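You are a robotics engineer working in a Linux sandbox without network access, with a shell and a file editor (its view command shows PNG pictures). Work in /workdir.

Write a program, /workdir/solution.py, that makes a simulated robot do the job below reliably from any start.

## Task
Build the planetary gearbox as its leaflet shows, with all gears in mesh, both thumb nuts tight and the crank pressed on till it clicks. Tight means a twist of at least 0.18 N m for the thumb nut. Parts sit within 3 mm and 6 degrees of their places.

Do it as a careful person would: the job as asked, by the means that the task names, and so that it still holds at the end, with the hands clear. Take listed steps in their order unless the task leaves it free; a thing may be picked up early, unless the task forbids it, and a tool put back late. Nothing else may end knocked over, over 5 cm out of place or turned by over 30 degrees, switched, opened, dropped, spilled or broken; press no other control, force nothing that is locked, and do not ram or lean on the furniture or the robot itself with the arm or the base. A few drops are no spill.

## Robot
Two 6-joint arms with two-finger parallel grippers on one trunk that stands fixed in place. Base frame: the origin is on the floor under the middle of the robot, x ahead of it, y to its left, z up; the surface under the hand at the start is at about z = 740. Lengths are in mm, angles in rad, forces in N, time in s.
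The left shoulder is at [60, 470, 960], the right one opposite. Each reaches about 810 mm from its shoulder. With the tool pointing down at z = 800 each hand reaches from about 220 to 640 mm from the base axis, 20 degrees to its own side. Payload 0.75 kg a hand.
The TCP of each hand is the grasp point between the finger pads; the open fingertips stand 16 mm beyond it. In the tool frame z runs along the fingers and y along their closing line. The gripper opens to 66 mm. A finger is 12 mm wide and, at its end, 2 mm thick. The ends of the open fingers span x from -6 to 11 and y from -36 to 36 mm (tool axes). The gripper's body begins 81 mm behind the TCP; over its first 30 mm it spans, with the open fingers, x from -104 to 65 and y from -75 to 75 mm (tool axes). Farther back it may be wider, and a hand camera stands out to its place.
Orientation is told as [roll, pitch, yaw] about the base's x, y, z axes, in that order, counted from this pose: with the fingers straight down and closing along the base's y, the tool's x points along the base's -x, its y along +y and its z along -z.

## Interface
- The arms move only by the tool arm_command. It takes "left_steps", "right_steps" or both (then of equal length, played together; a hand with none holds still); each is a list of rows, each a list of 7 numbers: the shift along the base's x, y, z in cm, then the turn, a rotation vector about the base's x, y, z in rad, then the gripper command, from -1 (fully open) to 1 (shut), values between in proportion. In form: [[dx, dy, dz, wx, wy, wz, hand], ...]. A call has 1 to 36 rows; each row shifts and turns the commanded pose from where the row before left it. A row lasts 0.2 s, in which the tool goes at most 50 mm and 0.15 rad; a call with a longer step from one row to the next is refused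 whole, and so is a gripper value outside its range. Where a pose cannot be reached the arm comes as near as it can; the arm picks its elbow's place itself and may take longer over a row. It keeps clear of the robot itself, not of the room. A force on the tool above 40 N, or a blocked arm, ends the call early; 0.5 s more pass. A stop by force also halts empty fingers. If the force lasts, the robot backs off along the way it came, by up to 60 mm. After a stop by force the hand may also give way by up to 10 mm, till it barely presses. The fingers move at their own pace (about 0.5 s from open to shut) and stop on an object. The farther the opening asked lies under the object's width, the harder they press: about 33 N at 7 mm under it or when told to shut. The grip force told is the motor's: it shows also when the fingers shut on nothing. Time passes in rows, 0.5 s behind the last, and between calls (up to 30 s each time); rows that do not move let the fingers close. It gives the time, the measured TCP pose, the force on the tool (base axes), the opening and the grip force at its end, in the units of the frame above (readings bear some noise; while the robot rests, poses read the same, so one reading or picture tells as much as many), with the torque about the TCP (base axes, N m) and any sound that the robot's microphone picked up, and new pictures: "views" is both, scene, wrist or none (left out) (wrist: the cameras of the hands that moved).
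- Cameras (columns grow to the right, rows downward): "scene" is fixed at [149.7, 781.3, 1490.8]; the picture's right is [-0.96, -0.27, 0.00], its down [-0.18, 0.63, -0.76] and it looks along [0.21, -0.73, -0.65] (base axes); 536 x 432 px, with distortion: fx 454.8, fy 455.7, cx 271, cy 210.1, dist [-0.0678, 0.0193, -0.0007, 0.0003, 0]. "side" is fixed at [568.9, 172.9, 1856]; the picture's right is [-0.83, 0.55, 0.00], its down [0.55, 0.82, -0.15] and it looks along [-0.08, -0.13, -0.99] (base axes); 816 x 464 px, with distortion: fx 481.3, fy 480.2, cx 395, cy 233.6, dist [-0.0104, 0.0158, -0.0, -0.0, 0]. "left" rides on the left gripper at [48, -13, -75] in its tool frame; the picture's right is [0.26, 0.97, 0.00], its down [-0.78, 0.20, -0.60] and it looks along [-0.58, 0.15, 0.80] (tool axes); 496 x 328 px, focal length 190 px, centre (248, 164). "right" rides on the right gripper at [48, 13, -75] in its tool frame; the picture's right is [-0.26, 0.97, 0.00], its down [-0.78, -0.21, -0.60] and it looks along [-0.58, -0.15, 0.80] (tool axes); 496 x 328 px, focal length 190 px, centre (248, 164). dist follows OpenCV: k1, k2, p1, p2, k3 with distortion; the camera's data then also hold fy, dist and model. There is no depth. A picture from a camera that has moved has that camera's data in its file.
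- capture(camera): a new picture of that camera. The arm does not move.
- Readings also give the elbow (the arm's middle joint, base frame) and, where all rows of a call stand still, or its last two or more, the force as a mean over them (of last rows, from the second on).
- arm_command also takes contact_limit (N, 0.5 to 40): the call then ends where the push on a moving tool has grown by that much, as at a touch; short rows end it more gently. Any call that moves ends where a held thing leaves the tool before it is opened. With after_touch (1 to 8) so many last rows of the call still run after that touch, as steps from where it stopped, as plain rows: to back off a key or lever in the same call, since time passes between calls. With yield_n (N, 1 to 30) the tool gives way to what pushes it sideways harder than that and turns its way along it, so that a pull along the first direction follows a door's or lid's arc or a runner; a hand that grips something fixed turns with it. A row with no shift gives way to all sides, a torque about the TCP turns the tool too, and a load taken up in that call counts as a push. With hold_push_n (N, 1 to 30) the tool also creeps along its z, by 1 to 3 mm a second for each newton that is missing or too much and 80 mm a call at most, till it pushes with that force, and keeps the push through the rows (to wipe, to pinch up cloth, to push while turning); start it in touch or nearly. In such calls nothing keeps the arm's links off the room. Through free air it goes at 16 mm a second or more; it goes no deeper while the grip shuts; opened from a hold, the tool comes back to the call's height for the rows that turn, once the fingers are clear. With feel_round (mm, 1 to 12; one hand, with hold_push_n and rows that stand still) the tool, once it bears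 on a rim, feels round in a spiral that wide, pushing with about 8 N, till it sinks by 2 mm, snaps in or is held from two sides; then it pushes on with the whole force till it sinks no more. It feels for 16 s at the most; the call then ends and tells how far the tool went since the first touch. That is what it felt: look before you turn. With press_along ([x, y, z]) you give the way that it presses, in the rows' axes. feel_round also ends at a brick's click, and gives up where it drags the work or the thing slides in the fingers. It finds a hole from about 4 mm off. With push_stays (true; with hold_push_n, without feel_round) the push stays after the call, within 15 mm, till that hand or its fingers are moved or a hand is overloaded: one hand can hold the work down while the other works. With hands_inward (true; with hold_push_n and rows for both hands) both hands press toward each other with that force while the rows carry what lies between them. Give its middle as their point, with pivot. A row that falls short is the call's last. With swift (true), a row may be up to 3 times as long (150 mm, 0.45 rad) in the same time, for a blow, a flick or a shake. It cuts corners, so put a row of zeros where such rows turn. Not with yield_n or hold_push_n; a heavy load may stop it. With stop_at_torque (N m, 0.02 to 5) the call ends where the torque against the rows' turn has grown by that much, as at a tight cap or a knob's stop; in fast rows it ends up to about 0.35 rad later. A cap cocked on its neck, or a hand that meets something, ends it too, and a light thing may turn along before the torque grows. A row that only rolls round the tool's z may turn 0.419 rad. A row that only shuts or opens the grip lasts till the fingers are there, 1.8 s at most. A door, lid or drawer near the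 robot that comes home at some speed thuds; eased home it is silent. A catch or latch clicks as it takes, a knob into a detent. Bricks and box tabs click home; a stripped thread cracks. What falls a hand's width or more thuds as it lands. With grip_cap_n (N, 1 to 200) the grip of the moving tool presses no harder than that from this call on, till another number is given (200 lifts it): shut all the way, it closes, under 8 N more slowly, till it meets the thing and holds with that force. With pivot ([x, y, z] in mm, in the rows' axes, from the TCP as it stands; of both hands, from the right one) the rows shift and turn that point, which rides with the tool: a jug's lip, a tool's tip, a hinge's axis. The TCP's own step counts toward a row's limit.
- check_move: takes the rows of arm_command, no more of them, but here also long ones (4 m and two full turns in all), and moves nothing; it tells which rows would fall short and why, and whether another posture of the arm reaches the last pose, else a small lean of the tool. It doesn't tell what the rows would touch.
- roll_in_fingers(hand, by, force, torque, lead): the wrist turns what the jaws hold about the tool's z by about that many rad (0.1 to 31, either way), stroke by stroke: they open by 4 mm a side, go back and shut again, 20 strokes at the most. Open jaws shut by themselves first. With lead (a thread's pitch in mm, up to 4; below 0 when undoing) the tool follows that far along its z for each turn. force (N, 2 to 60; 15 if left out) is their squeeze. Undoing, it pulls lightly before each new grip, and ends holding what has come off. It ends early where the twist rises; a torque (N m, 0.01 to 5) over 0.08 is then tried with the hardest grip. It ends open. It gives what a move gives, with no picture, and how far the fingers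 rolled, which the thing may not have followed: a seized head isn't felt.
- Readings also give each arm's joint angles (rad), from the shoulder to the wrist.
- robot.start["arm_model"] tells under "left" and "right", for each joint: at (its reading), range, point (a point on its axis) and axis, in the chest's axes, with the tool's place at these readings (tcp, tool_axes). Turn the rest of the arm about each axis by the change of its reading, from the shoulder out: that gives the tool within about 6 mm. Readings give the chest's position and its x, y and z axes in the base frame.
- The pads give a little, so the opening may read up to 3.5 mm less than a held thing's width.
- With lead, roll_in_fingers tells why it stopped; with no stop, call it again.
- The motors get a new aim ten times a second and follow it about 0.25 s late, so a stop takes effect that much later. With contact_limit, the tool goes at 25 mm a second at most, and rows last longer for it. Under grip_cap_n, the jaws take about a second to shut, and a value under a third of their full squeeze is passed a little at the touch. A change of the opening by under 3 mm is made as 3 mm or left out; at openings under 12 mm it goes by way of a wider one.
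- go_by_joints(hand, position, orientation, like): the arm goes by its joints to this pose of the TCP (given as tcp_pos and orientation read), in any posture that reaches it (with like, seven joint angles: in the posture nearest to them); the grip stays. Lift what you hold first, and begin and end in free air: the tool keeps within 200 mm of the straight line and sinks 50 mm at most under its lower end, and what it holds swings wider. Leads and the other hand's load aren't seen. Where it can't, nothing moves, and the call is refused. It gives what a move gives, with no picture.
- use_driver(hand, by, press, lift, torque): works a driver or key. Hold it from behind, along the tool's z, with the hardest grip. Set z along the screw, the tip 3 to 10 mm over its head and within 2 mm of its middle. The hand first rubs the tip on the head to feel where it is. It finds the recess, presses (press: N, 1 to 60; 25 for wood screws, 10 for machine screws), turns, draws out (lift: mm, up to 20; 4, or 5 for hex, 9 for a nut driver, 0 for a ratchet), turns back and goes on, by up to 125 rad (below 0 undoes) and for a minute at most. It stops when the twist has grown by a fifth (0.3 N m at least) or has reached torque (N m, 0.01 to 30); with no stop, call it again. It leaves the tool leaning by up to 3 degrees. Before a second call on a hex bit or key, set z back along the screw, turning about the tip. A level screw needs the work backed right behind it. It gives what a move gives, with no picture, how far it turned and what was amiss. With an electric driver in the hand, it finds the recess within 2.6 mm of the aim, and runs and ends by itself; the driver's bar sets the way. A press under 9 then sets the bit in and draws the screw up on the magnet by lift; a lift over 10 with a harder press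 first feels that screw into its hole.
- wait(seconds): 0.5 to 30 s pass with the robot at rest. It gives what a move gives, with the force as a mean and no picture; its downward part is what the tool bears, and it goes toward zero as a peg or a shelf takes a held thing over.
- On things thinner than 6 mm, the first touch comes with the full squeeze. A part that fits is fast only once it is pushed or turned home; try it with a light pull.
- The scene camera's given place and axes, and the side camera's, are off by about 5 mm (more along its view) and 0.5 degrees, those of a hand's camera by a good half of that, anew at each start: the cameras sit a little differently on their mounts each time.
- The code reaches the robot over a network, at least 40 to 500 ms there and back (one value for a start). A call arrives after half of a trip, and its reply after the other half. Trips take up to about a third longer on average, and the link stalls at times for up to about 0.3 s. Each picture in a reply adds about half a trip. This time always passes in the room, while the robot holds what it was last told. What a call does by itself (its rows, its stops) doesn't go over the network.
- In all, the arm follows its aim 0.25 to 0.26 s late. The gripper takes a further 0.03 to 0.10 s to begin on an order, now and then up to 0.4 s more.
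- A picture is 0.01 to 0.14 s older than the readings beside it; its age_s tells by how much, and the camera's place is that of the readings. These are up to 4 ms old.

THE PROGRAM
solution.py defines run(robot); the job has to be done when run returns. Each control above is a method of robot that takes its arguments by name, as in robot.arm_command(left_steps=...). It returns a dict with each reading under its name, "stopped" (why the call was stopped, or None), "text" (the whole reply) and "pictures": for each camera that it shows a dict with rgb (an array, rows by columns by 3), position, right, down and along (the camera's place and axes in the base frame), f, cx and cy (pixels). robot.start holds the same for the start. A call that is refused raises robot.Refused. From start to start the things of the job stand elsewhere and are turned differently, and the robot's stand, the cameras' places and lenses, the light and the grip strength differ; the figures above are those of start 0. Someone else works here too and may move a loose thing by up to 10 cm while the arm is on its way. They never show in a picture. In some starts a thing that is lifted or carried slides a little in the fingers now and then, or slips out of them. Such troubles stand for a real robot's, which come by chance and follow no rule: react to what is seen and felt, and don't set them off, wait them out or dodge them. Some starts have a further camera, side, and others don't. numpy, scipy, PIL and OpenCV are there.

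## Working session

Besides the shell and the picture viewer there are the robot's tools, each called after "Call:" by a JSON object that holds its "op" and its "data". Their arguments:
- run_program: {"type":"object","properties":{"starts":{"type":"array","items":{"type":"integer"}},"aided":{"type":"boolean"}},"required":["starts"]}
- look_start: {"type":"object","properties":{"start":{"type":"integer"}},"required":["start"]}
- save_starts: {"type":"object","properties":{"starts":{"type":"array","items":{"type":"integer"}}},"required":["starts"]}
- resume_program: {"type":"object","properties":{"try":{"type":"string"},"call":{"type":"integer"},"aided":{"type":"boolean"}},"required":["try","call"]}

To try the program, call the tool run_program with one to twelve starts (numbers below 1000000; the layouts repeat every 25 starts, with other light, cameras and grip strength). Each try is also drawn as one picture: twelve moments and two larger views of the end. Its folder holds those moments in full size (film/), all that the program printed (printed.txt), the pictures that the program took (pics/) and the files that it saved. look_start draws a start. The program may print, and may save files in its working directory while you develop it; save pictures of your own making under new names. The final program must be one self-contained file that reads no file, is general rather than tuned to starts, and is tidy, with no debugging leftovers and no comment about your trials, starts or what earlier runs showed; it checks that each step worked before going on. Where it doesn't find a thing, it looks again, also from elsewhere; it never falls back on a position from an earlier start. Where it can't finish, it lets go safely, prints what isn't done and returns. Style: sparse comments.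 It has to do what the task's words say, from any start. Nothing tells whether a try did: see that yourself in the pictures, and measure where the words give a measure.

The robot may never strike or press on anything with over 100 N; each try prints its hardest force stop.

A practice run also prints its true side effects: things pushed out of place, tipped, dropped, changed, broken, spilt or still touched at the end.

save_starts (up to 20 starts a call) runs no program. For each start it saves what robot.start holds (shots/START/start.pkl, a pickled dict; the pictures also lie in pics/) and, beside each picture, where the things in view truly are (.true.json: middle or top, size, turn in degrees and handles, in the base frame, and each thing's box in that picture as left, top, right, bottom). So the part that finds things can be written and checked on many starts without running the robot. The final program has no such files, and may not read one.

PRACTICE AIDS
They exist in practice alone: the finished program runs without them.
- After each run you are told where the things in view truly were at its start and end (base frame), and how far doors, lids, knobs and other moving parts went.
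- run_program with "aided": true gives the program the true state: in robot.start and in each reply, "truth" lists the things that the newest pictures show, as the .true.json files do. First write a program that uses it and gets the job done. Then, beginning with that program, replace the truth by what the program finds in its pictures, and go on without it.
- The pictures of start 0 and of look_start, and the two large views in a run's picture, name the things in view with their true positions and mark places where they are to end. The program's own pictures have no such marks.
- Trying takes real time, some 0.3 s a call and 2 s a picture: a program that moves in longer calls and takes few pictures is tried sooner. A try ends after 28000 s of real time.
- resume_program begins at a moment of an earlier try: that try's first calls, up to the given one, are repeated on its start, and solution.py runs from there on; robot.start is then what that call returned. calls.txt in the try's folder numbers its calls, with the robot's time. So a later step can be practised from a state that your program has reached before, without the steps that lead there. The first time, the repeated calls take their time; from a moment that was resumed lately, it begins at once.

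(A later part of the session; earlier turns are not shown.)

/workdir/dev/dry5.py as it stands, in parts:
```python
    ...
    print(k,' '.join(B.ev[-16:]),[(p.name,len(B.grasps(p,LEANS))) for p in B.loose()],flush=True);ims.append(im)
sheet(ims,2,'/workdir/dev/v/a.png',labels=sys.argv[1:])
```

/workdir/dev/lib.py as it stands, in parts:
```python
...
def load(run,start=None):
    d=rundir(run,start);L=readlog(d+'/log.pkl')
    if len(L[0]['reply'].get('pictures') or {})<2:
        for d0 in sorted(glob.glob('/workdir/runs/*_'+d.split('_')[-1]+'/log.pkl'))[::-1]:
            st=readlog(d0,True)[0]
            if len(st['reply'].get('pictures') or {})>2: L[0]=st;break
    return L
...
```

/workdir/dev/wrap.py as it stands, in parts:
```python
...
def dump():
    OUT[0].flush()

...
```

Call:
{"op": "run_program", "data": {"starts": [60,61,62,63,64,65,66,67,68,69]}}

```text
start 60: the program ran to its end; ended at 2300 s after 1121 calls; force stops 0; side effects: none; picture: runs/057_start60/film.png
truly, at the start (base frame, mm): gearbox base middle [484.0, -113.0, 786.0], turned -112.0 degrees; thrust bearing middle [646.0, -181.0, 744.0], turned -25.0 degrees; pulley carrier middle [422.0, -352.0, 755.0], turned 173.0 degrees; geared carrier middle [319.0, -258.0, 756.0], turned -41.0 degrees; ring gear middle [575.0, 127.0, 750.0], turned -96.0 degrees; ring gear middle [389.0, 129.0, 750.0], turned -128.0 degrees; planet gear middle [680.0, -370.0, 747.0], turned 4.0 degrees; planet gear middle [661.0, -468.0, 747.0], turned 4.0 degrees; planet gear middle [644.0, -65.0, 747.0], turned -90.0 degrees; planet gear middle [381.0, -463.0, 747.0], turned -178.0 degrees; planet gear middle [285.0, -356.0, 747.0], turned -144.0 degrees; planet gear middle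 [540.0, -470.0, 747.0], turned -38.0 degrees; sun gear middle [350.0, -393.0, 758.0], turned -97.0 degrees; bridge bar middle [367.0, -107.0, 744.0], turned -92.0 degrees; thumb nut middle [309.0, 250.0, 747.0], turned 22.0 degrees; thumb nut middle [591.0, 255.0, 747.0], turned 21.0 degrees
truly, at the end (base frame, mm): gearbox base middle [344.0, 1.0, 786.0], turned -134.0 degrees; thrust bearing middle [344.0, 1.0, 754.0], turned -5.0 degrees; pulley carrier middle [337.0, -1.0, 774.0], turned -165.0 degrees; geared carrier middle [348.0, -5.0, 792.0], turned -50.0 degrees; ring gear middle [344.0, 1.0, 801.0], turned -134.0 degrees; ring gear middle [344.0, 1.0, 781.0], turned 46.0 degrees; planet gear middle [354.0, 29.0, 803.0], turned 76.0 degrees; planet gear middle [314.0, -4.0, 803.0], turned 15.0 degrees; planet gear middle [363.0, -22.0, 803.0], turned 16.0 degrees; planet gear middle [365.0, -20.0, 783.0], turned 155.0 degrees; planet gear middle [351.0, 29.0, 783.0], turned -85.0 degrees; planet gear middle [315.0, -7.0, 783.0], turned -26.0 degrees; sun gear middle [344.0, 0.0, 814.0], turned -73.0 degrees; bridge bar middle [344.0, 1.0, 815.0], turned -134.0 degrees; thumb nut middle [387.0, 45.0, 826.0], turned -61.0 degrees; thumb nut middle [301.0, -44.0, 826.0], turned -45.0 degrees

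start 61: the program ran to its end; ended at 2086 s after 986 calls; force stops 0; side effects: none; picture: runs/057_start61/film.png
truly, at the start (base frame, mm): gearbox base middle [554.0, 56.0, 786.0], turned 32.0 degrees; thrust bearing middle [430.0, -152.0, 744.0], turned -105.0 degrees; pulley carrier middle [568.0, -250.0, 755.0], turned 147.0 degrees; geared carrier middle [304.0, -303.0, 756.0], turned -87.0 degrees; ring gear middle [540.0, 322.0, 750.0], turned 71.0 degrees; ring gear middle [365.0, 288.0, 750.0], turned 72.0 degrees; planet gear middle [310.0, -94.0, 747.0], turned 106.0 degrees; planet gear middle [413.0, -386.0, 747.0], turned 69.0 degrees; planet gear middle [586.0, -141.0, 747.0], turned -120.0 degrees; planet gear middle [439.0, -81.0, 747.0], turned 100.0 degrees; planet gear middle [546.0, -337.0, 747.0], turned 11.0 degrees; planet gear middle [381.0, -231.0, 747.0], turned 23.0 degrees; sun gear middle [340.0, -158.0, 758.0], turned 89.0 degrees; bridge bar middle [339.0, 114.0, 744.0], turned -44.0 degrees; thumb nut middle [522.0, 175.0, 747.0], turned -81.0 degrees; thumb nut middle [378.0, 414.0, 747.0], turned -114.0 degrees
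truly, at the end (base frame, mm): gearbox base middle [340.0, 13.0, 786.0], turned 19.0 degrees; thrust bearing middle [340.0, 13.0, 754.0], turned -108.0 degrees; pulley carrier middle [334.0, 11.0, 774.0], turned -161.0 degrees; geared carrier middle [346.0, 9.0, 792.0], turned -42.0 degrees; ring gear middle [341.0, 13.0, 781.0], turned 19.0 degrees; ring gear middle [340.0, 13.0, 801.0], turned 19.0 degrees; planet gear middle [312.0, 4.0, 803.0], turned 35.0 degrees; planet gear middle [347.0, 43.0, 783.0], turned 125.0 degrees; planet gear middle [363.0, -7.0, 803.0], turned 155.0 degrees; planet gear middle [347.0, 43.0, 803.0], turned 127.0 degrees; planet gear middle [364.0, -6.0, 783.0], turned -55.0 degrees; planet gear middle [313.0, 4.0, 783.0], turned 6.0 degrees; sun gear middle [340.0, 13.0, 814.0], turned 106.0 degrees; bridge bar middle [341.0, 14.0, 815.0], turned 19.0 degrees; thumb nut middle [282.0, -7.0, 826.0], turned -154.0 degrees; thumb nut middle [399.0, 34.0, 826.0], turned 144.0 degrees

start 62: the program ran to its end; ended at 2226 s after 968 calls; force stops 0; side effects: none; picture: runs/057_start62/film.png
truly, at the start (base frame, mm): gearbox base middle [600.0, 101.0, 786.0], turned 1.0 degrees; thrust bearing middle [503.0, -72.0, 744.0], turned -177.0 degrees; pulley carrier middle [585.0, -187.0, 755.0], turned -34.0 degrees; geared carrier middle [331.0, 51.0, 756.0], turned 97.0 degrees; ring gear middle [560.0, 378.0, 750.0], turned -179.0 degrees; ring gear middle [449.0, 245.0, 750.0], turned -1.0 degrees; planet gear middle [542.0, -285.0, 747.0], turned -37.0 degrees; planet gear middle [613.0, -280.0, 747.0], turned 127.0 degrees; planet gear middle [587.0, -40.0, 747.0], turned -99.0 degrees; planet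 gear middle [459.0, -189.0, 747.0], turned -51.0 degrees; planet gear middle [351.0, -69.0, 747.0], turned -115.0 degrees; planet gear middle [419.0, -326.0, 747.0], turned 38.0 degrees; sun gear middle [341.0, -265.0, 758.0], turned -86.0 degrees; bridge bar middle [426.0, 53.0, 744.0], turned -73.0 degrees; thumb nut middle [387.0, 487.0, 747.0], turned -59.0 degrees; thumb nut middle [455.0, 421.0, 747.0], turned -138.0 degrees
truly, at the end (base frame, mm): gearbox base middle [377.0, 15.0, 786.0], turned 18.0 degrees; thrust bearing middle [376.0, 15.0, 754.0], turned -157.0 degrees; pulley carrier middle [378.0, 22.0, 774.0], turned 79.0 degrees; geared carrier middle [371.0, 19.0, 792.0], turned 139.0 degrees; ring gear middle [377.0, 15.0, 801.0], turned 18.0 degrees; ring gear middle [377.0, 15.0, 781.0], turned -162.0 degrees; planet gear middle [354.0, 35.0, 803.0], turned -60.0 degrees; planet gear middle [371.0, -14.0, 803.0], turned -179.0 degrees; planet gear middle [405.0, 25.0, 803.0], turned -60.0 degrees; planet gear middle [382.0, 44.0, 783.0], turned -179.0 degrees; planet gear middle [348.0, 5.0, 783.0], turned -118.0 degrees; planet gear middle [399.0, -5.0, 783.0], turned -28.0 degrees; sun gear middle [377.0, 15.0, 814.0], turned -68.0 degrees; bridge bar middle [377.0, 15.0, 815.0], turned -162.0 degrees; thumb nut middle [318.0, -4.0, 826.0], turned -161.0 degrees; thumb nut middle [436.0, 34.0, 826.0], turned 125.0 degrees

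start 63: the program ran to its end; ended at 2737 s after 1114 calls; force stops 0; side effects: none; picture: runs/057_start63/film.png
truly, at the start (base frame, mm): gearbox base middle [413.0, 14.0, 786.0], turned 82.0 degrees; thrust bearing middle [542.0, -314.0, 744.0], turned 108.0 degrees; pulley carrier middle [587.0, -77.0, 755.0], turned -160.0 degrees; geared carrier middle [647.0, -373.0, 756.0], turned 57.0 degrees; ring gear middle [533.0, 231.0, 750.0], turned -115.0 degrees; ring gear middle [356.0, 192.0, 750.0], turned -10.0 degrees; planet gear middle [572.0, -260.0, 747.0], turned 17.0 degrees; planet gear middle [406.0, -216.0, 747.0], turned -60.0 degrees; planet gear middle [380.0, -352.0, 747.0], turned 99.0 degrees; planet gear middle [338.0, -182.0, 747.0], turned -160.0 degrees; planet gear middle [473.0, -159.0, 747.0], turned -129.0 degrees; planet gear middle [313.0, -265.0, 747.0], turned -156.0 degrees; sun gear middle [586.0, -188.0, 758.0], turned 72.0 degrees; bridge bar middle [307.0, 22.0, 744.0], turned -86.0 degrees; thumb nut middle [612.0, 24.0, 747.0], turned 153.0 degrees; thumb nut middle [347.0, 371.0, 747.0], turned -120.0 degrees
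truly, at the end (base frame, mm): gearbox base middle [344.0, 14.0, 786.0], turned 45.0 degrees; thrust bearing middle [344.0, 15.0, 754.0], turned 157.0 degrees; pulley carrier middle [337.0, 13.0, 774.0], turned -165.0 degrees; geared carrier middle [351.0, 16.0, 792.0], turned 18.0 degrees; ring gear middle [344.0, 14.0, 801.0], turned -135.0 degrees; ring gear middle [344.0, 14.0, 781.0], turned -135.0 degrees; planet gear middle [322.0, 34.0, 803.0], turned 112.0 degrees; planet gear middle [315.0, 6.0, 783.0], turned -93.0 degrees; planet gear middle [365.0, -7.0, 783.0], turned -154.0 degrees; planet gear middle [352.0, 43.0, 783.0], turned -123.0 degrees; planet gear middle [338.0, -15.0, 803.0], turned -70.0 degrees; planet gear middle [372.0, 24.0, 803.0], turned -158.0 degrees; sun gear middle [344.0, 14.0, 814.0], turned -119.0 degrees; bridge bar middle [344.0, 14.0, 815.0], turned -135.0 degrees; thumb nut middle [300.0, -29.0, 826.0], turned 56.0 degrees; thumb nut middle [388.0, 58.0, 826.0], turned 80.0 degrees

start 64: the program ran to its end; ended at 2399 s after 1038 calls; force stops 0; side effects: none; picture: runs/057_start64/film.png
truly, at the start (base frame, mm): gearbox base middle [558.0, -30.0, 786.0], turned 124.0 degrees; thrust bearing middle [466.0, -232.0, 744.0], turned 67.0 degrees; pulley carrier middle [544.0, -204.0, 755.0], turned 49.0 degrees; geared carrier middle [288.0, -14.0, 756.0], turned 134.0 degrees; ring gear middle [550.0, 182.0, 750.0], turned -88.0 degrees; ring gear middle [367.0, 166.0, 750.0], turned 6.0 degrees; planet gear middle [329.0, -243.0, 747.0], turned -105.0 degrees; planet gear middle [426.0, -346.0, 747.0], turned -101.0 degrees; planet gear middle [483.0, -306.0, 747.0], turned 106.0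 degrees; planet gear middle [729.0, -318.0, 747.0], turned 6.0 degrees; planet gear middle [309.0, -376.0, 747.0], turned 61.0 degrees; planet gear middle [426.0, -400.0, 747.0], turned 2.0 degrees; sun gear middle [408.0, -169.0, 758.0], turned -158.0 degrees; bridge bar middle [396.0, -3.0, 744.0], turned 90.0 degrees; thumb nut middle [412.0, 267.0, 747.0], turned -61.0 degrees; thumb nut middle [594.0, 288.0, 747.0], turned 158.0 degrees
truly, at the end (base frame, mm): gearbox base middle [343.0, 12.0, 786.0], turned -165.0 degrees; thrust bearing middle [343.0, 12.0, 754.0], turned 87.0 degrees; pulley carrier middle [345.0, 18.0, 774.0], turned 77.0 degrees; geared carrier middle [350.0, 10.0, 792.0], turned -8.0 degrees; ring gear middle [343.0, 11.0, 781.0], turned -165.0 degrees; ring gear middle [343.0, 11.0, 801.0], turned -165.0 degrees; planet gear middle [350.0, 40.0, 783.0], turned -64.0 degrees; planet gear middle [372.0, 7.0, 803.0], turned -137.0 degrees; planet gear middle [314.0, 3.0, 783.0], turned 87.0 degrees; planet gear middle [324.0, -12.0, 803.0], turned 45.0 degrees; planet gear middle [331.0, 39.0, 803.0], turned 135.0 degrees; planet gear middle [364.0, -10.0, 783.0], turned -96.0 degrees; sun gear middle [343.0, 11.0, 814.0], turned -135.0 degrees; bridge bar middle [343.0, 11.0, 815.0], turned 14.0 degrees; thumb nut middle [403.0, 27.0, 826.0], turned -123.0 degrees; thumb nut middle [283.0, -4.0, 826.0], turned 54.0 degrees

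start 65: the program ran to its end; ended at 2284 s after 956 calls; force stops 0; side effects: none; picture: runs/057_start65/film.png
truly, at the start (base frame, mm): gearbox base middle [554.0, -36.0, 786.0], turned 39.0 degrees; thrust bearing middle [409.0, 122.0, 744.0], turned -55.0 degrees; pulley carrier middle [657.0, -375.0, 755.0], turned -106.0 degrees; geared carrier middle [495.0, -189.0, 756.0], turned 64.0 degrees; ring gear middle [553.0, 161.0, 750.0], turned -50.0 degrees; ring gear middle [354.0, 318.0, 750.0], turned -10.0 degrees; planet gear middle [488.0, -453.0, 747.0], turned 6.0 degrees; planet gear middle [593.0, -185.0, 747.0], turned -125.0 degrees; planet gear middle [308.0, -349.0, 747.0], turned -39.0 degrees; planet gear middle [541.0, -350.0, 747.0], turned -132.0 degrees; planet gear middle [389.0, -202.0, 747.0], turned -35.0 degrees; planet gear middle [315.0, -201.0, 747.0], turned 48.0 degrees; sun gear middle [584.0, -245.0, 758.0], turned -105.0 degrees; bridge bar middle [278.0, 115.0, 744.0], turned -87.0 degrees; thumb nut middle [550.0, 340.0, 747.0], turned 147.0 degrees; thumb nut middle [674.0, 371.0, 747.0], turned -128.0 degrees
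truly, at the end (base frame, mm): gearbox base middle [357.0, 7.0, 786.0], turned 41.0 degrees; thrust bearing middle [357.0, 7.0, 754.0], turned -136.0 degrees; pulley carrier middle [358.0, 0.0, 774.0], turned -85.0 degrees; geared carrier middle [359.0, 14.0, 792.0], turned 75.0 degrees; ring gear middle [357.0, 7.0, 801.0], turned -139.0 degrees; ring gear middle [357.0, 7.0, 781.0], turned -139.0 degrees; planet gear middle [360.0, -23.0, 783.0], turned 69.0 degrees; planet gear middle [378.0, -14.0, 803.0], turned -39.0 degrees; planet gear middle [365.0, 36.0, 803.0], turned -10.0 degrees; planet gear middle [330.0, 20.0, 783.0], turned -140.0 degrees; planet gear middle [382.0, 24.0, 783.0], turned -19.0 degrees; planet gear middle [328.0, 0.0, 803.0], turned 22.0 degrees; sun gear middle [356.0, 8.0, 814.0], turned -68.0 degrees; bridge bar middle [357.0, 7.0, 815.0], turned -139.0 degrees; thumb nut middle [404.0, 48.0, 826.0], turned 34.0 degrees; thumb nut middle [310.0, -33.0, 826.0], turned 76.0 degrees

start 66: the program ran to its end; ended at 2045 s after 915 calls; force stops 0; side effects: none; picture: runs/057_start66/film.png
truly, at the start (base frame, mm): gearbox base middle [421.0, 13.0, 786.0], turned -89.0 degrees; thrust bearing middle [573.0, 93.0, 744.0], turned 16.0 degrees; pulley carrier middle [461.0, -135.0, 755.0], turned -92.0 degrees; geared carrier middle [558.0, -76.0, 756.0], turned 59.0 degrees; ring gear middle [524.0, 198.0, 750.0], turned -13.0 degrees; ring gear middle [301.0, 214.0, 750.0], turned -91.0 degrees; planet gear middle [358.0, -414.0, 747.0], turned 63.0 degrees; planet gear middle [530.0, -252.0, 747.0], turned -83.0 degrees; planet gear middle [278.0, -375.0, 747.0], turned -130.0 degrees; planet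 gear middle [348.0, -171.0, 747.0], turned 152.0 degrees; planet gear middle [437.0, -325.0, 747.0], turned -9.0 degrees; planet gear middle [674.0, -227.0, 747.0], turned 64.0 degrees; sun gear middle [595.0, -180.0, 758.0], turned 137.0 degrees; bridge bar middle [271.0, -61.0, 744.0], turned -7.0 degrees; thumb nut middle [472.0, 337.0, 747.0], turned -71.0 degrees; thumb nut middle [374.0, 383.0, 747.0], turned -92.0 degrees
truly, at the end (base frame, mm): gearbox base middle [343.0, 15.0, 786.0], turned -135.0 degrees; thrust bearing middle [343.0, 15.0, 754.0], turned -72.0 degrees; pulley carrier middle [341.0, 8.0, 774.0], turned -104.0 degrees; geared carrier middle [341.0, 21.0, 792.0], turned 104.0 degrees; ring gear middle [343.0, 15.0, 781.0], turned -135.0 degrees; ring gear middle [343.0, 15.0, 801.0], turned 45.0 degrees; planet gear middle [321.0, 36.0, 783.0], turned -2.0 degrees; planet gear middle [371.0, 23.0, 783.0], turned -89.0 degrees; planet gear middle [336.0, 44.0, 803.0], turned -30.0 degrees; planet gear middle [335.0, -14.0, 783.0], turned 179.0 degrees; planet gear middle [321.0, -6.0, 803.0], turned -29.0 degrees; planet gear middle [372.0, 6.0, 803.0], turned 32.0 degrees; sun gear middle [342.0, 14.0, 814.0], turned -169.0 degrees; bridge bar middle [343.0, 15.0, 815.0], turned -136.0 degrees; thumb nut middle [387.0, 58.0, 826.0], turned 135.0 degrees; thumb nut middle [298.0, -29.0, 826.0], turned -160.0 degrees

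start 67: the program ran to its end; ended at 2267 s after 1073 calls; force stops 0; side effects: none; picture: runs/057_start67/film.png
truly, at the start (base frame, mm): gearbox base middle [480.0, 89.0, 786.0], turned -98.0 degrees; thrust bearing middle [580.0, 99.0, 744.0], turned -177.0 degrees; pulley carrier middle [621.0, -61.0, 755.0], turned -14.0 degrees; geared carrier middle [339.0, -34.0, 756.0], turned 131.0 degrees; ring gear middle [568.0, 267.0, 750.0], turned -92.0 degrees; ring gear middle [369.0, 321.0, 750.0], turned -35.0 degrees; planet gear middle [528.0, -138.0, 747.0], turned -13.0 degrees; planet gear middle [377.0, -119.0, 747.0], turned 166.0 degrees; planet gear middle [613.0, -270.0, 747.0], turned 23.0 degrees; planet gear middle [635.0, -345.0, 747.0], turned 41.0 degrees; planet gear middle [306.0, 70.0, 747.0], turned 42.0 degrees; planet gear middle [410.0, -187.0, 747.0], turned 99.0 degrees; sun gear middle [376.0, -333.0, 758.0], turned -168.0 degrees; bridge bar middle [313.0, 179.0, 744.0], turned -178.0 degrees; thumb nut middle [636.0, 47.0, 747.0], turned -36.0 degrees; thumb nut middle [501.0, 394.0, 747.0], turned 109.0 degrees
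truly, at the end (base frame, mm): gearbox base middle [336.0, 4.0, 786.0], turned -135.0 degrees; thrust bearing middle [336.0, 4.0, 754.0], turned 100.0 degrees; pulley carrier middle [341.0, -1.0, 774.0], turned -46.0 degrees; geared carrier middle [329.0, 3.0, 792.0], turned -171.0 degrees; ring gear middle [336.0, 4.0, 801.0], turned -135.0 degrees; ring gear middle [336.0, 4.0, 781.0], turned -135.0 degrees; planet gear middle [354.0, -19.0, 803.0], turned -105.0 degrees; planet gear middle [357.0, -17.0, 783.0], turned -116.0 degrees; planet gear middle [347.0, 32.0, 803.0], turned 75.0 degrees; planet gear middle [306.0, 0.0, 803.0], turned 14.0 degrees; planet gear middle [344.0, 33.0, 783.0], turned 3.0 degrees; planet gear middle [307.0, -3.0, 783.0], turned 63.0 degrees; sun gear middle [336.0, 4.0, 814.0], turned -133.0 degrees; bridge bar middle [336.0, 5.0, 815.0], turned 45.0 degrees; thumb nut middle [292.0, -40.0, 826.0], turned 73.0 degrees; thumb nut middle [379.0, 48.0, 826.0], turned -9.0 degrees

start 68: the program ran to its end; ended at 2275 s after 1063 calls; force stops 0; side effects: none; picture: runs/057_start68/film.png
truly, at the start (base frame, mm): gearbox base middle [482.0, 10.0, 786.0], turned -2.0 degrees; thrust bearing middle [540.0, -354.0, 744.0], turned -28.0 degrees; pulley carrier middle [613.0, -161.0, 755.0], turned -83.0 degrees; geared carrier middle [346.0, -152.0, 756.0], turned -92.0 degrees; ring gear middle [537.0, 164.0, 750.0], turned -5.0 degrees; ring gear middle [356.0, 266.0, 750.0], turned -164.0 degrees; planet gear middle [384.0, -447.0, 747.0], turned -147.0 degrees; planet gear middle [568.0, -91.0, 747.0], turned 5.0 degrees; planet gear middle [637.0, -332.0, 747.0], turned -82.0 degrees; planet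 gear middle [563.0, -272.0, 747.0], turned -15.0 degrees; planet gear middle [300.0, -57.0, 747.0], turned 24.0 degrees; planet gear middle [296.0, -222.0, 747.0], turned 17.0 degrees; sun gear middle [428.0, -339.0, 758.0], turned 9.0 degrees; bridge bar middle [308.0, 111.0, 744.0], turned -137.0 degrees; thumb nut middle [618.0, 34.0, 747.0], turned -155.0 degrees; thumb nut middle [614.0, 276.0, 747.0], turned -87.0 degrees
truly, at the end (base frame, mm): gearbox base middle [324.0, 13.0, 786.0], turned 27.0 degrees; thrust bearing middle [323.0, 13.0, 754.0], turned 7.0 degrees; pulley carrier middle [329.0, 9.0, 774.0], turned -35.0 degrees; geared carrier middle [321.0, 20.0, 792.0], turned 107.0 degrees; ring gear middle [323.0, 13.0, 801.0], turned -153.0 degrees; ring gear middle [323.0, 13.0, 781.0], turned 27.0 degrees; planet gear middle [326.0, 43.0, 783.0], turned -73.0 degrees; planet gear middle [303.0, -9.0, 803.0], turned 0.0 degrees; planet gear middle [314.0, 42.0, 803.0], turned 2.0 degrees; planet gear middle [347.0, -4.0, 783.0], turned -74.0 degrees; planet gear middle [296.0, 0.0, 783.0], turned 17.0 degrees; planet gear middle [352.0, 6.0, 803.0], turned -29.0 degrees; sun gear middle [323.0, 13.0, 814.0], turned 19.0 degrees; bridge bar middle [323.0, 13.0, 815.0], turned -154.0 degrees; thumb nut middle [268.0, -15.0, 826.0], turned 168.0 degrees; thumb nut middle [379.0, 41.0, 826.0], turned -179.0 degrees

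start 69: the program ran to its end; ended at 2233 s after 1034 calls; force stops 0; side effects: none; picture: runs/057_start69/film.png
truly, at the start (base frame, mm): gearbox base middle [518.0, 33.0, 786.0], turned 116.0 degrees; thrust bearing middle [341.0, -295.0, 744.0], turned 57.0 degrees; pulley carrier middle [571.0, -151.0, 755.0], turned 11.0 degrees; geared carrier middle [328.0, -81.0, 756.0], turned -53.0 degrees; ring gear middle [540.0, 219.0, 750.0], turned -89.0 degrees; ring gear middle [349.0, 192.0, 750.0], turned -91.0 degrees; planet gear middle [581.0, -285.0, 747.0], turned 141.0 degrees; planet gear middle [421.0, -336.0, 747.0], turned 79.0 degrees; planet gear middle [495.0, -150.0, 747.0], turned 49.0 degrees; planet gear middle [509.0, -261.0, 747.0], turned -136.0 degrees; planet gear middle [283.0, -311.0, 747.0], turned -57.0 degrees; planet gear middle [464.0, -470.0, 747.0], turned 173.0 degrees; sun gear middle [387.0, -235.0, 758.0], turned -99.0 degrees; bridge bar middle [341.0, 36.0, 744.0], turned 159.0 degrees; thumb nut middle [672.0, 254.0, 747.0], turned -62.0 degrees; thumb nut middle [566.0, 371.0, 747.0], turned -14.0 degrees
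truly, at the end (base frame, mm): gearbox base middle [330.0, 14.0, 786.0], turned 47.0 degrees; thrust bearing middle [330.0, 14.0, 754.0], turned 71.0 degrees; pulley carrier middle [329.0, 7.0, 774.0], turned -101.0 degrees; geared carrier middle [337.0, 14.0, 792.0], turned -2.0 degrees; ring gear middle [330.0, 14.0, 801.0], turned -133.0 degrees; ring gear middle [330.0, 14.0, 781.0], turned -133.0 degrees; planet gear middle [314.0, -11.0, 803.0], turned -167.0 degrees; planet gear middle [358.0, 24.0, 783.0], turned 57.0 degrees; planet gear middle [360.0, 13.0, 803.0], turned 11.0 degrees; planet gear middle [307.0, 33.0, 783.0], turned -33.0 degrees; planet gear middle [316.0, 40.0, 803.0], turned 42.0 degrees; planet gear middle [325.0, -15.0, 783.0], turned -124.0 degrees; sun gear middle [330.0, 14.0, 814.0], turned -93.0 degrees; bridge bar middle [330.0, 14.0, 815.0], turned 47.0 degrees; thumb nut middle [288.0, -31.0, 826.0], turned -167.0 degrees; thumb nut middle [372.0, 60.0, 826.0], turned -116.0 degrees
```

```bash
cd /workdir; cmp solution.py dev/final_v12.py && echo same; ls runs/057_start60 runs/057_start60/film; wc -c runs/057_*/printed.txt; ls runs/057_start60/pics | tail -6; ls runs/057_start60/pics | wc -l; head -3 runs/057_start60/calls.txt; cut -d' ' -f4- runs/057_*/calls.txt | sort | uniq -c; cat runs/057_start60/pics/$(ls runs/057_start60/pics | tail -2 | grep json)
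```

```text
same
runs/057_start60:
calls.txt
film
film.png
pics
printed.txt
solution.py

runs/057_start60/film:
00_0s.png
01_50s.png
02_137s.png
03_223s.png
04_344s.png
05_532s.png
06_817s.png
07_1014s.png
08_1275s.png
09_1588s.png
10_1960s.png
11_2300s.png
0 runs/057_start60/printed.txt
0 runs/057_start61/printed.txt
0 runs/057_start62/printed.txt
0 runs/057_start63/printed.txt
0 runs/057_start64/printed.txt
0 runs/057_start65/printed.txt
0 runs/057_start66/printed.txt
0 runs/057_start67/printed.txt
0 runs/057_start68/printed.txt
0 runs/057_start69/printed.txt
0 total
969_left.json
969_left.png
971_left.json
971_left.png
985_left.json
985_left.png
476
1 1.2 s arm_command
2 5.8 s arm_command
3 5.8 s capture
   8166 arm_command
   2102 capture
{"position": [326.9, -103.7, 917.0], "right": [-0.9227, -0.3847, -0.0277], "down": [-0.33, 0.7503, 0.5729], "along": [-0.1996, 0.5377, -0.8192], "f": 190.1, "cx": 248.0, "cy": 164.0, "age_s": 0.089}
```

```bash
cd /workdir; cat > dev/ends.py <<'EOF'
import glob,sys,re,cv2,numpy as np
run=sys.argv[1];tiles=[]
for d in sorted(glob.glob(f'/workdir/runs/{run}_start*')):
    pics=sorted(glob.glob(d+'/pics/*.png'),key=lambda p:int(p.split('/')[-1].split('_')[0]))
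    ns=[(int(p.split('/')[-1].split('_')[0]),p.split('_')[-1][:-4]) for p in pics]
    # a sweep = long run of move,capture pairs on the left arm followed by the right
    seq=[n for n,h in ns if h in('left','right')];runs=[];k=0
    while k<len(seq):
        j=k
        while j+1<len(seq) and seq[j+1]-seq[j]<=3: j+=1
        hands={h for n,h in ns if seq[k]<=n<=seq[j]}
        if j-k>=17 and {'left','right'}<=hands and np.mean(np.diff(seq[k:j+1]))<2.3: runs.append((seq[k],seq[j]))
        k=j+1
    print(d[-7:],'sweeps',runs)
    last=cv2.imread(sorted(glob.glob(d+'/film/*.png'))[-1])
    tiles.append((d[-7:],last,cv2.imread(pics[-1])))
print(tiles[0][1].shape)
import pickle;pickle.dump(tiles,open('/tmp/tiles.pkl','wb'))
EOF
python3 dev/ends.py 057
```

```text
start60 sweeps [(646, 690)]
start61 sweeps [(341, 395)]
start62 sweeps []
start63 sweeps []
start64 sweeps [(581, 623)]
start65 sweeps []
start66 sweeps []
start67 sweeps []
start68 sweeps []
start69 sweeps []
(400, 640, 3)
```

View /workdir/runs/057_start63/film.png

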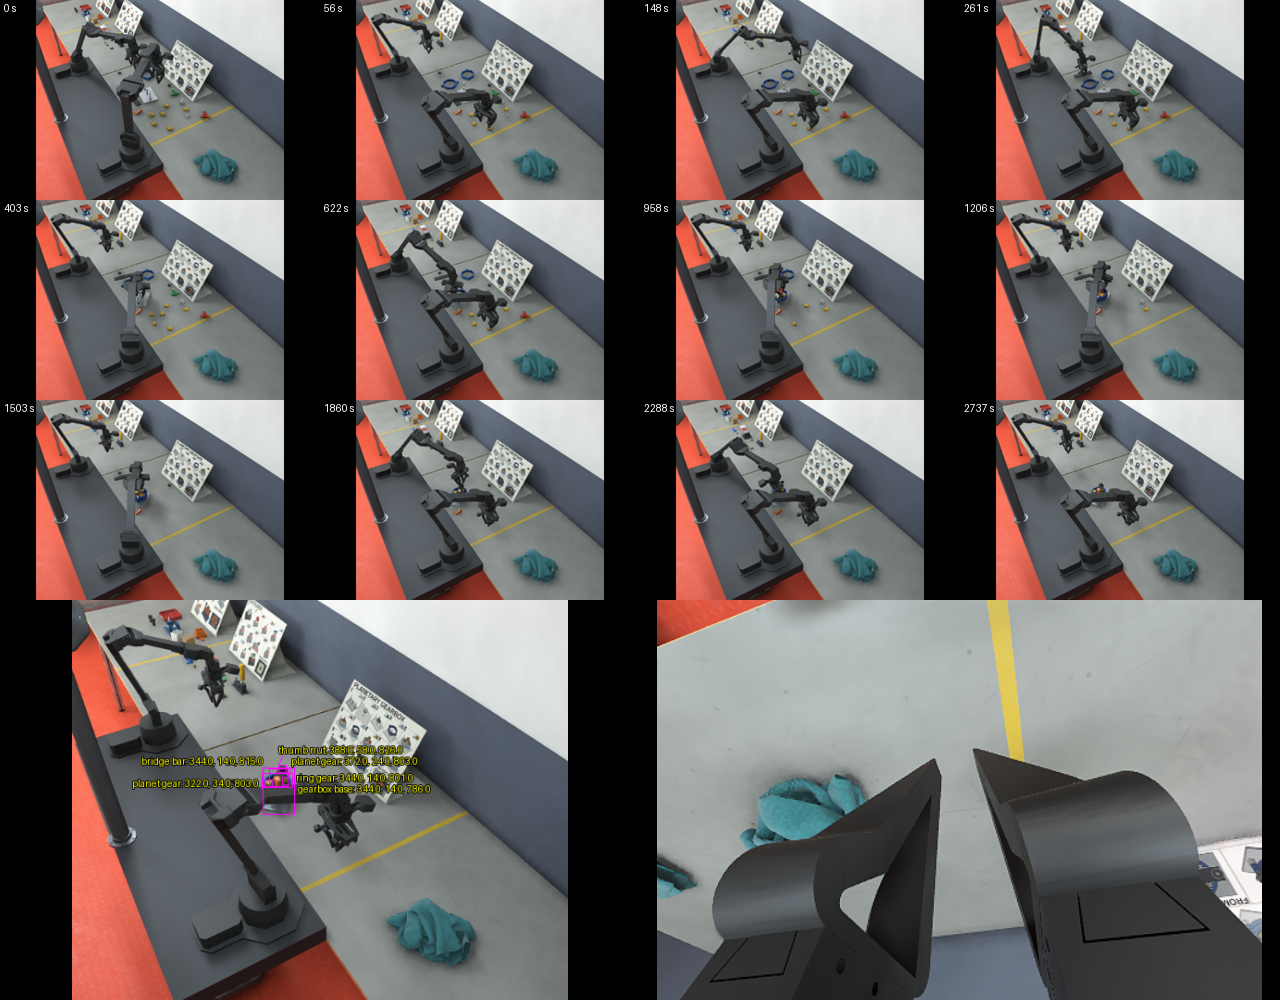

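```bash
cd /workdir; cat > /tmp/s.py <<'EOF'
import pickle,cv2,numpy as np
T=pickle.load(open('/tmp/tiles.pkl','rb'));rows=[]
for name,last,wrist in T:
    f=last.astype(int);b,g,r=f[...,0],f[...,1],f[...,2]
    blue=((b-r>35)&(b-g>18)&(r<90)).astype(np.uint8)
    org=((r-b>70)&(g-b>25)&(r-g>45)).astype(np.uint8)
    sc=cv2.GaussianBlur(blue.astype(np.float32),(0,0),9)*cv2.GaussianBlur(org.astype(np.float32),(0,0),9)
    y,x=np.unravel_index(sc.argmax(),sc.shape);x=int(np.clip(x,40,600));y=int(np.clip(y,35,365))
    crop=cv2.resize(last[y-35:y+35,x-40:x+40],(280,245),interpolation=cv2.INTER_CUBIC)
    w=cv2.resize(wrist[0:240,80:430],(357,245))
    t=np.hstack([w,crop]);cv2.putText(t,name,(4,16),0,0.55,(0,0,255),2);rows.append(t)
cv2.imwrite('/workdir/dev/v/a.png',np.vstack([np.hstack(rows[i:i+2]) for i in range(0,10,2)]))
EOF
python3 /tmp/s.py
```

```text
(no output)
```

View /workdir/dev/v/a.png

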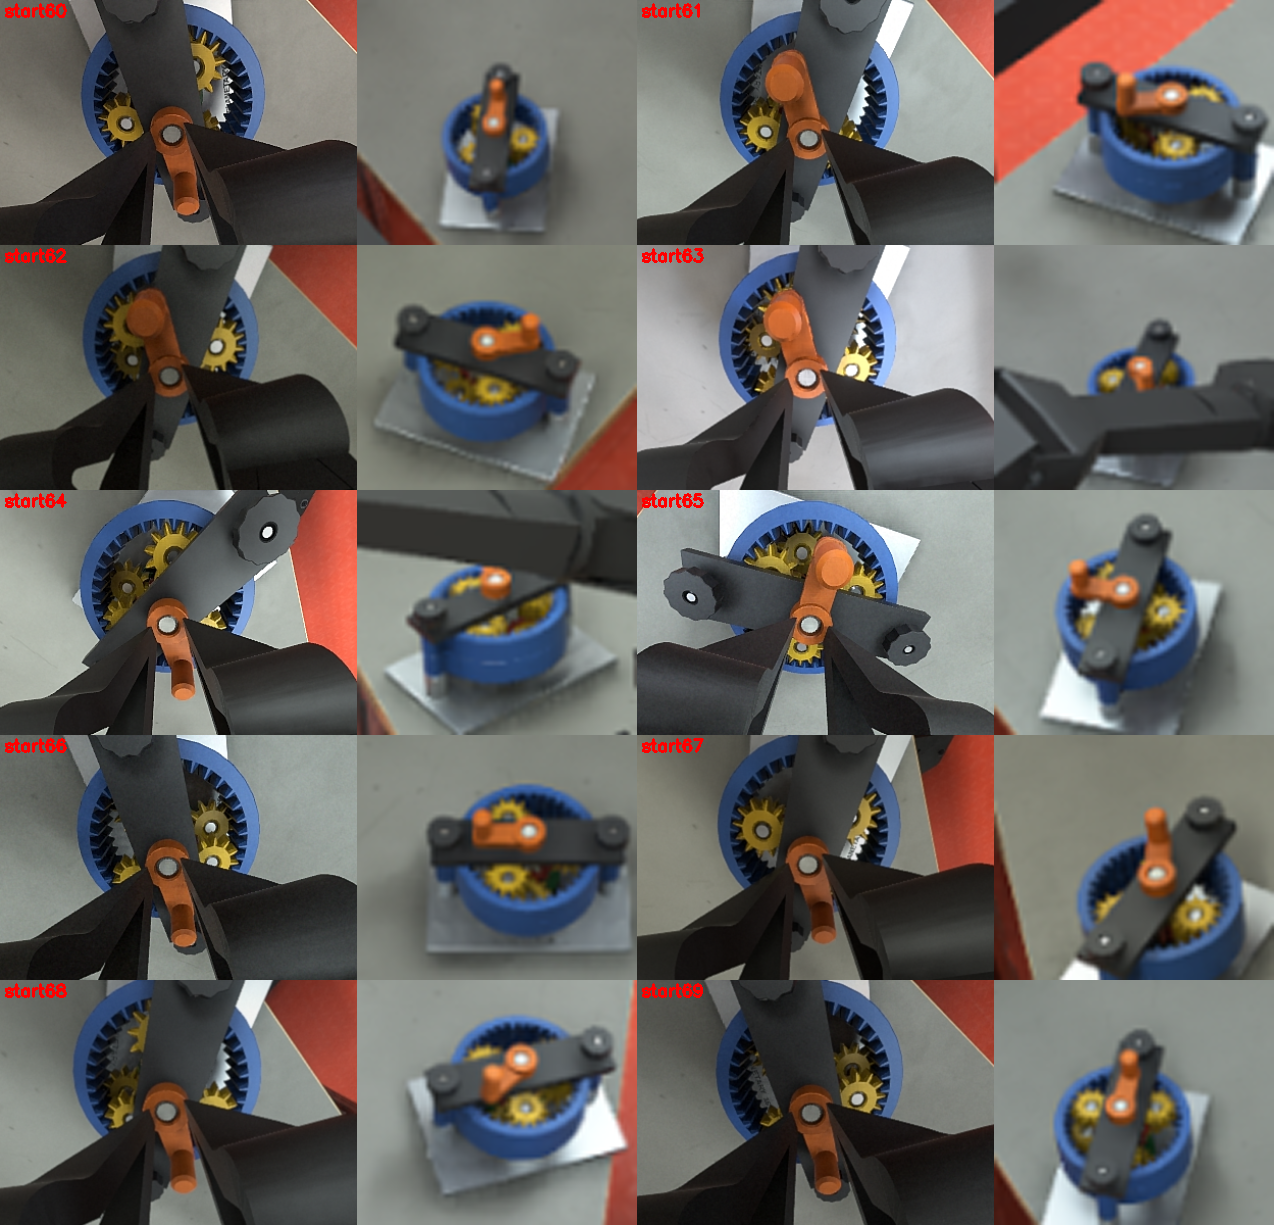

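```bash
cd /workdir; cat > /tmp/s2.py <<'EOF'
import glob,json,numpy as np,sys
for d in sorted(glob.glob(f'/workdir/runs/{sys.argv[1]}_start*')):
    J=sorted((int(p.split('/')[-1].split('_')[0]),p.split('_')[-1][:-5],json.load(open(p))) for p in glob.glob(d+'/pics/*_left.json')+glob.glob(d+'/pics/*_right.json')) if 0 else \
      sorted(((int(p.split('/')[-1].split('_')[0]),p.split('_')[-1][:-5],json.load(open(p))['position']) for p in glob.glob(d+'/pics/*_left.json')+glob.glob(d+'/pics/*_right.json')))
    runs=[];cur=[]
    for n,h,p in J:
        if p[2]>935: cur.append(n)
        else:
            if len(cur)>=15: runs.append((cur[0],cur[-1],len(cur)))
            cur=[]
    print(d[-7:],runs,'n pics',len(J))
EOF
python3 /tmp/s2.py 057; ls runs/057_start60/pics/*.png | sed 's/.*\///' | sort -n | awk -F_ '$1>615 && $1<705' | tr '\n' ' '; echo; ls runs/057_start61/pics/*.png | sed 's/.*\///' | sort -n | awk -F_ '$1>320 && $1<410' | tr '\n' ' ';echo; ls runs/057_start64/pics/*.png | sed 's/.*\///' | sort -n | awk -F_ '$1>555 && $1<640' | tr '\n' ' '
```

```text
start60 [(0, 60, 24), (642, 685, 21)] n pics 236
start61 [(0, 61, 24), (346, 390, 21)] n pics 211
start62 [(0, 61, 24), (68, 113, 20)] n pics 215
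start63 [(0, 61, 24), (68, 114, 20)] n pics 225
start64 [(0, 61, 24), (577, 621, 21)] n pics 219
start65 [(0, 61, 24)] n pics 190
start66 [(0, 61, 24)] n pics 194
start67 [(0, 60, 24)] n pics 205
start68 [(0, 61, 24)] n pics 216
start69 [(0, 61, 24), (96, 140, 20)] n pics 211
617_right.png 629_right.png 631_right.png 635_right.png 638_right.png 642_right.png 646_left.png 648_left.png 650_left.png 652_left.png 654_left.png 656_left.png 658_left.png 660_left.png 662_left.png 664_left.png 667_right.png 669_right.png 671_right.png 673_right.png 675_right.png 677_right.png 679_right.png 681_right.png 683_right.png 685_right.png 688_right.png 690_right.png 698_right.png 701_right.png 704_right.png 
322_right.png 326_right.png 328_right.png 330_right.png 341_right.png 344_right.png 346_right.png 349_left.png 351_left.png 353_left.png 355_left.png 357_left.png 359_left.png 361_left.png 364_left.png 366_left.png 368_left.png 371_right.png 373_right.png 375_right.png 377_right.png 379_right.png 381_right.png 383_right.png 385_right.png 388_right.png 390_right.png 392_right.png 395_right.png 400_right.png 403_right.png 406_right.png 409_right.png 
559_right.png 561_right.png 566_right.png 571_right.png 577_right.png 581_left.png 583_left.png 585_left.png 587_left.png 589_left.png 591_left.png 593_left.png 595_left.png 597_left.png 599_left.png 602_right.png 604_right.png 606_right.png 608_right.png 610_right.png 612_right.png 614_right.png 616_right.png 619_right.png 621_right.png 623_right.png 628_right.png 633_right.png 639_right.png 
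```

```bash
cd /workdir; cat > /tmp/s3.py <<'EOF'
import glob,cv2,numpy as np
rows=[]
for s,a in ((60,642),(61,346),(62,68),(63,68),(64,577),(69,96)):
    P=sorted(((int(p.split('/')[-1].split('_')[0]),p) for p in glob.glob(f'/workdir/runs/057_start{s}/pics/*.png')))
    k=[n for n,_ in P].index(a);t=[]
    for n,p in P[k-3:k+1]:
        im=cv2.resize(cv2.imread(p),(372,246));cv2.putText(im,f'{s}:{n}',(4,18),0,0.6,(0,0,255),2);t.append(im)
    rows.append(np.hstack(t))
cv2.imwrite('/workdir/dev/v/a.png',np.vstack(rows))
EOF
python3 /tmp/s3.py; sed -n 634,646p runs/057_start60/calls.txt | tr '\n' ';'; echo; sed -n 328,348p runs/057_start61/calls.txt| tr '\n' ';'; echo;  sed -n 58,70p runs/057_start62/calls.txt| tr '\n' ';'; echo; sed -n 58,70p runs/057_start63/calls.txt| tr '\n' ';'; echo; sed -n 564,580p runs/057_start64/calls.txt| tr '\n' ';'; echo; sed -n 84,98p runs/057_start69/calls.txt| tr '\n' ';'
```

```text
634 1213.8 s arm_command;635 1213.9 s capture;636 1216.4 s arm_command;637 1219.0 s arm_command;638 1221.3 s arm_command;639 1223.9 s arm_command;640 1226.2 s arm_command;641 1228.6 s arm_command;642 1231.0 s arm_command;643 1231.0 s capture;644 1232.5 s arm_command;645 1238.6 s arm_command;646 1238.6 s capture;
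328 638.1 s capture;329 640.8 s arm_command;330 640.9 s capture;331 643.6 s arm_command;332 643.7 s capture;333 646.4 s arm_command;334 646.5 s capture;335 649.2 s arm_command;336 649.4 s capture;337 652.9 s arm_command;338 653.0 s capture;339 655.7 s arm_command;340 655.8 s capture;341 658.5 s arm_command;342 658.6 s capture;343 661.6 s arm_command;344 661.7 s capture;345 664.4 s arm_command;346 664.5 s capture;347 689.5 s arm_command;348 689.6 s capture;
58 130.8 s capture;59 133.7 s arm_command;60 133.9 s capture;61 136.7 s arm_command;62 137.0 s capture;63 140.8 s arm_command;64 141.1 s capture;65 143.9 s arm_command;66 144.2 s capture;67 147.0 s arm_command;68 147.2 s capture;69 150.3 s arm_command;70 150.5 s capture;
58 137.2 s capture;59 140.2 s arm_command;60 140.5 s capture;61 143.5 s arm_command;62 143.8 s capture;63 147.6 s arm_command;64 148.0 s capture;65 151.0 s arm_command;66 151.3 s capture;67 154.3 s arm_command;68 154.8 s capture;69 158.0 s arm_command;70 158.4 s capture;
564 1238.3 s arm_command;565 1238.5 s capture;566 1241.5 s arm_command;567 1241.7 s capture;568 1271.3 s arm_command;569 1271.6 s capture;570 1275.1 s arm_command;571 1277.9 s arm_command;572 1280.5 s arm_command;573 1283.1 s arm_command;574 1283.3 s capture;575 1286.2 s arm_command;576 1288.8 s arm_command;577 1291.3 s arm_command;578 1293.9 s arm_command;579 1294.2 s capture;580 1296.0 s arm_command;
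84 174.0 s arm_command;85 174.1 s capture;86 177.6 s arm_command;87 177.7 s capture;88 180.4 s arm_command;89 180.5 s capture;90 183.2 s arm_command;91 183.3 s capture;92 186.2 s arm_command;93 186.3 s capture;94 188.8 s arm_command;95 188.9 s capture;96 192.8 s arm_command;97 195.1 s arm_command;98 195.2 s capture;
```

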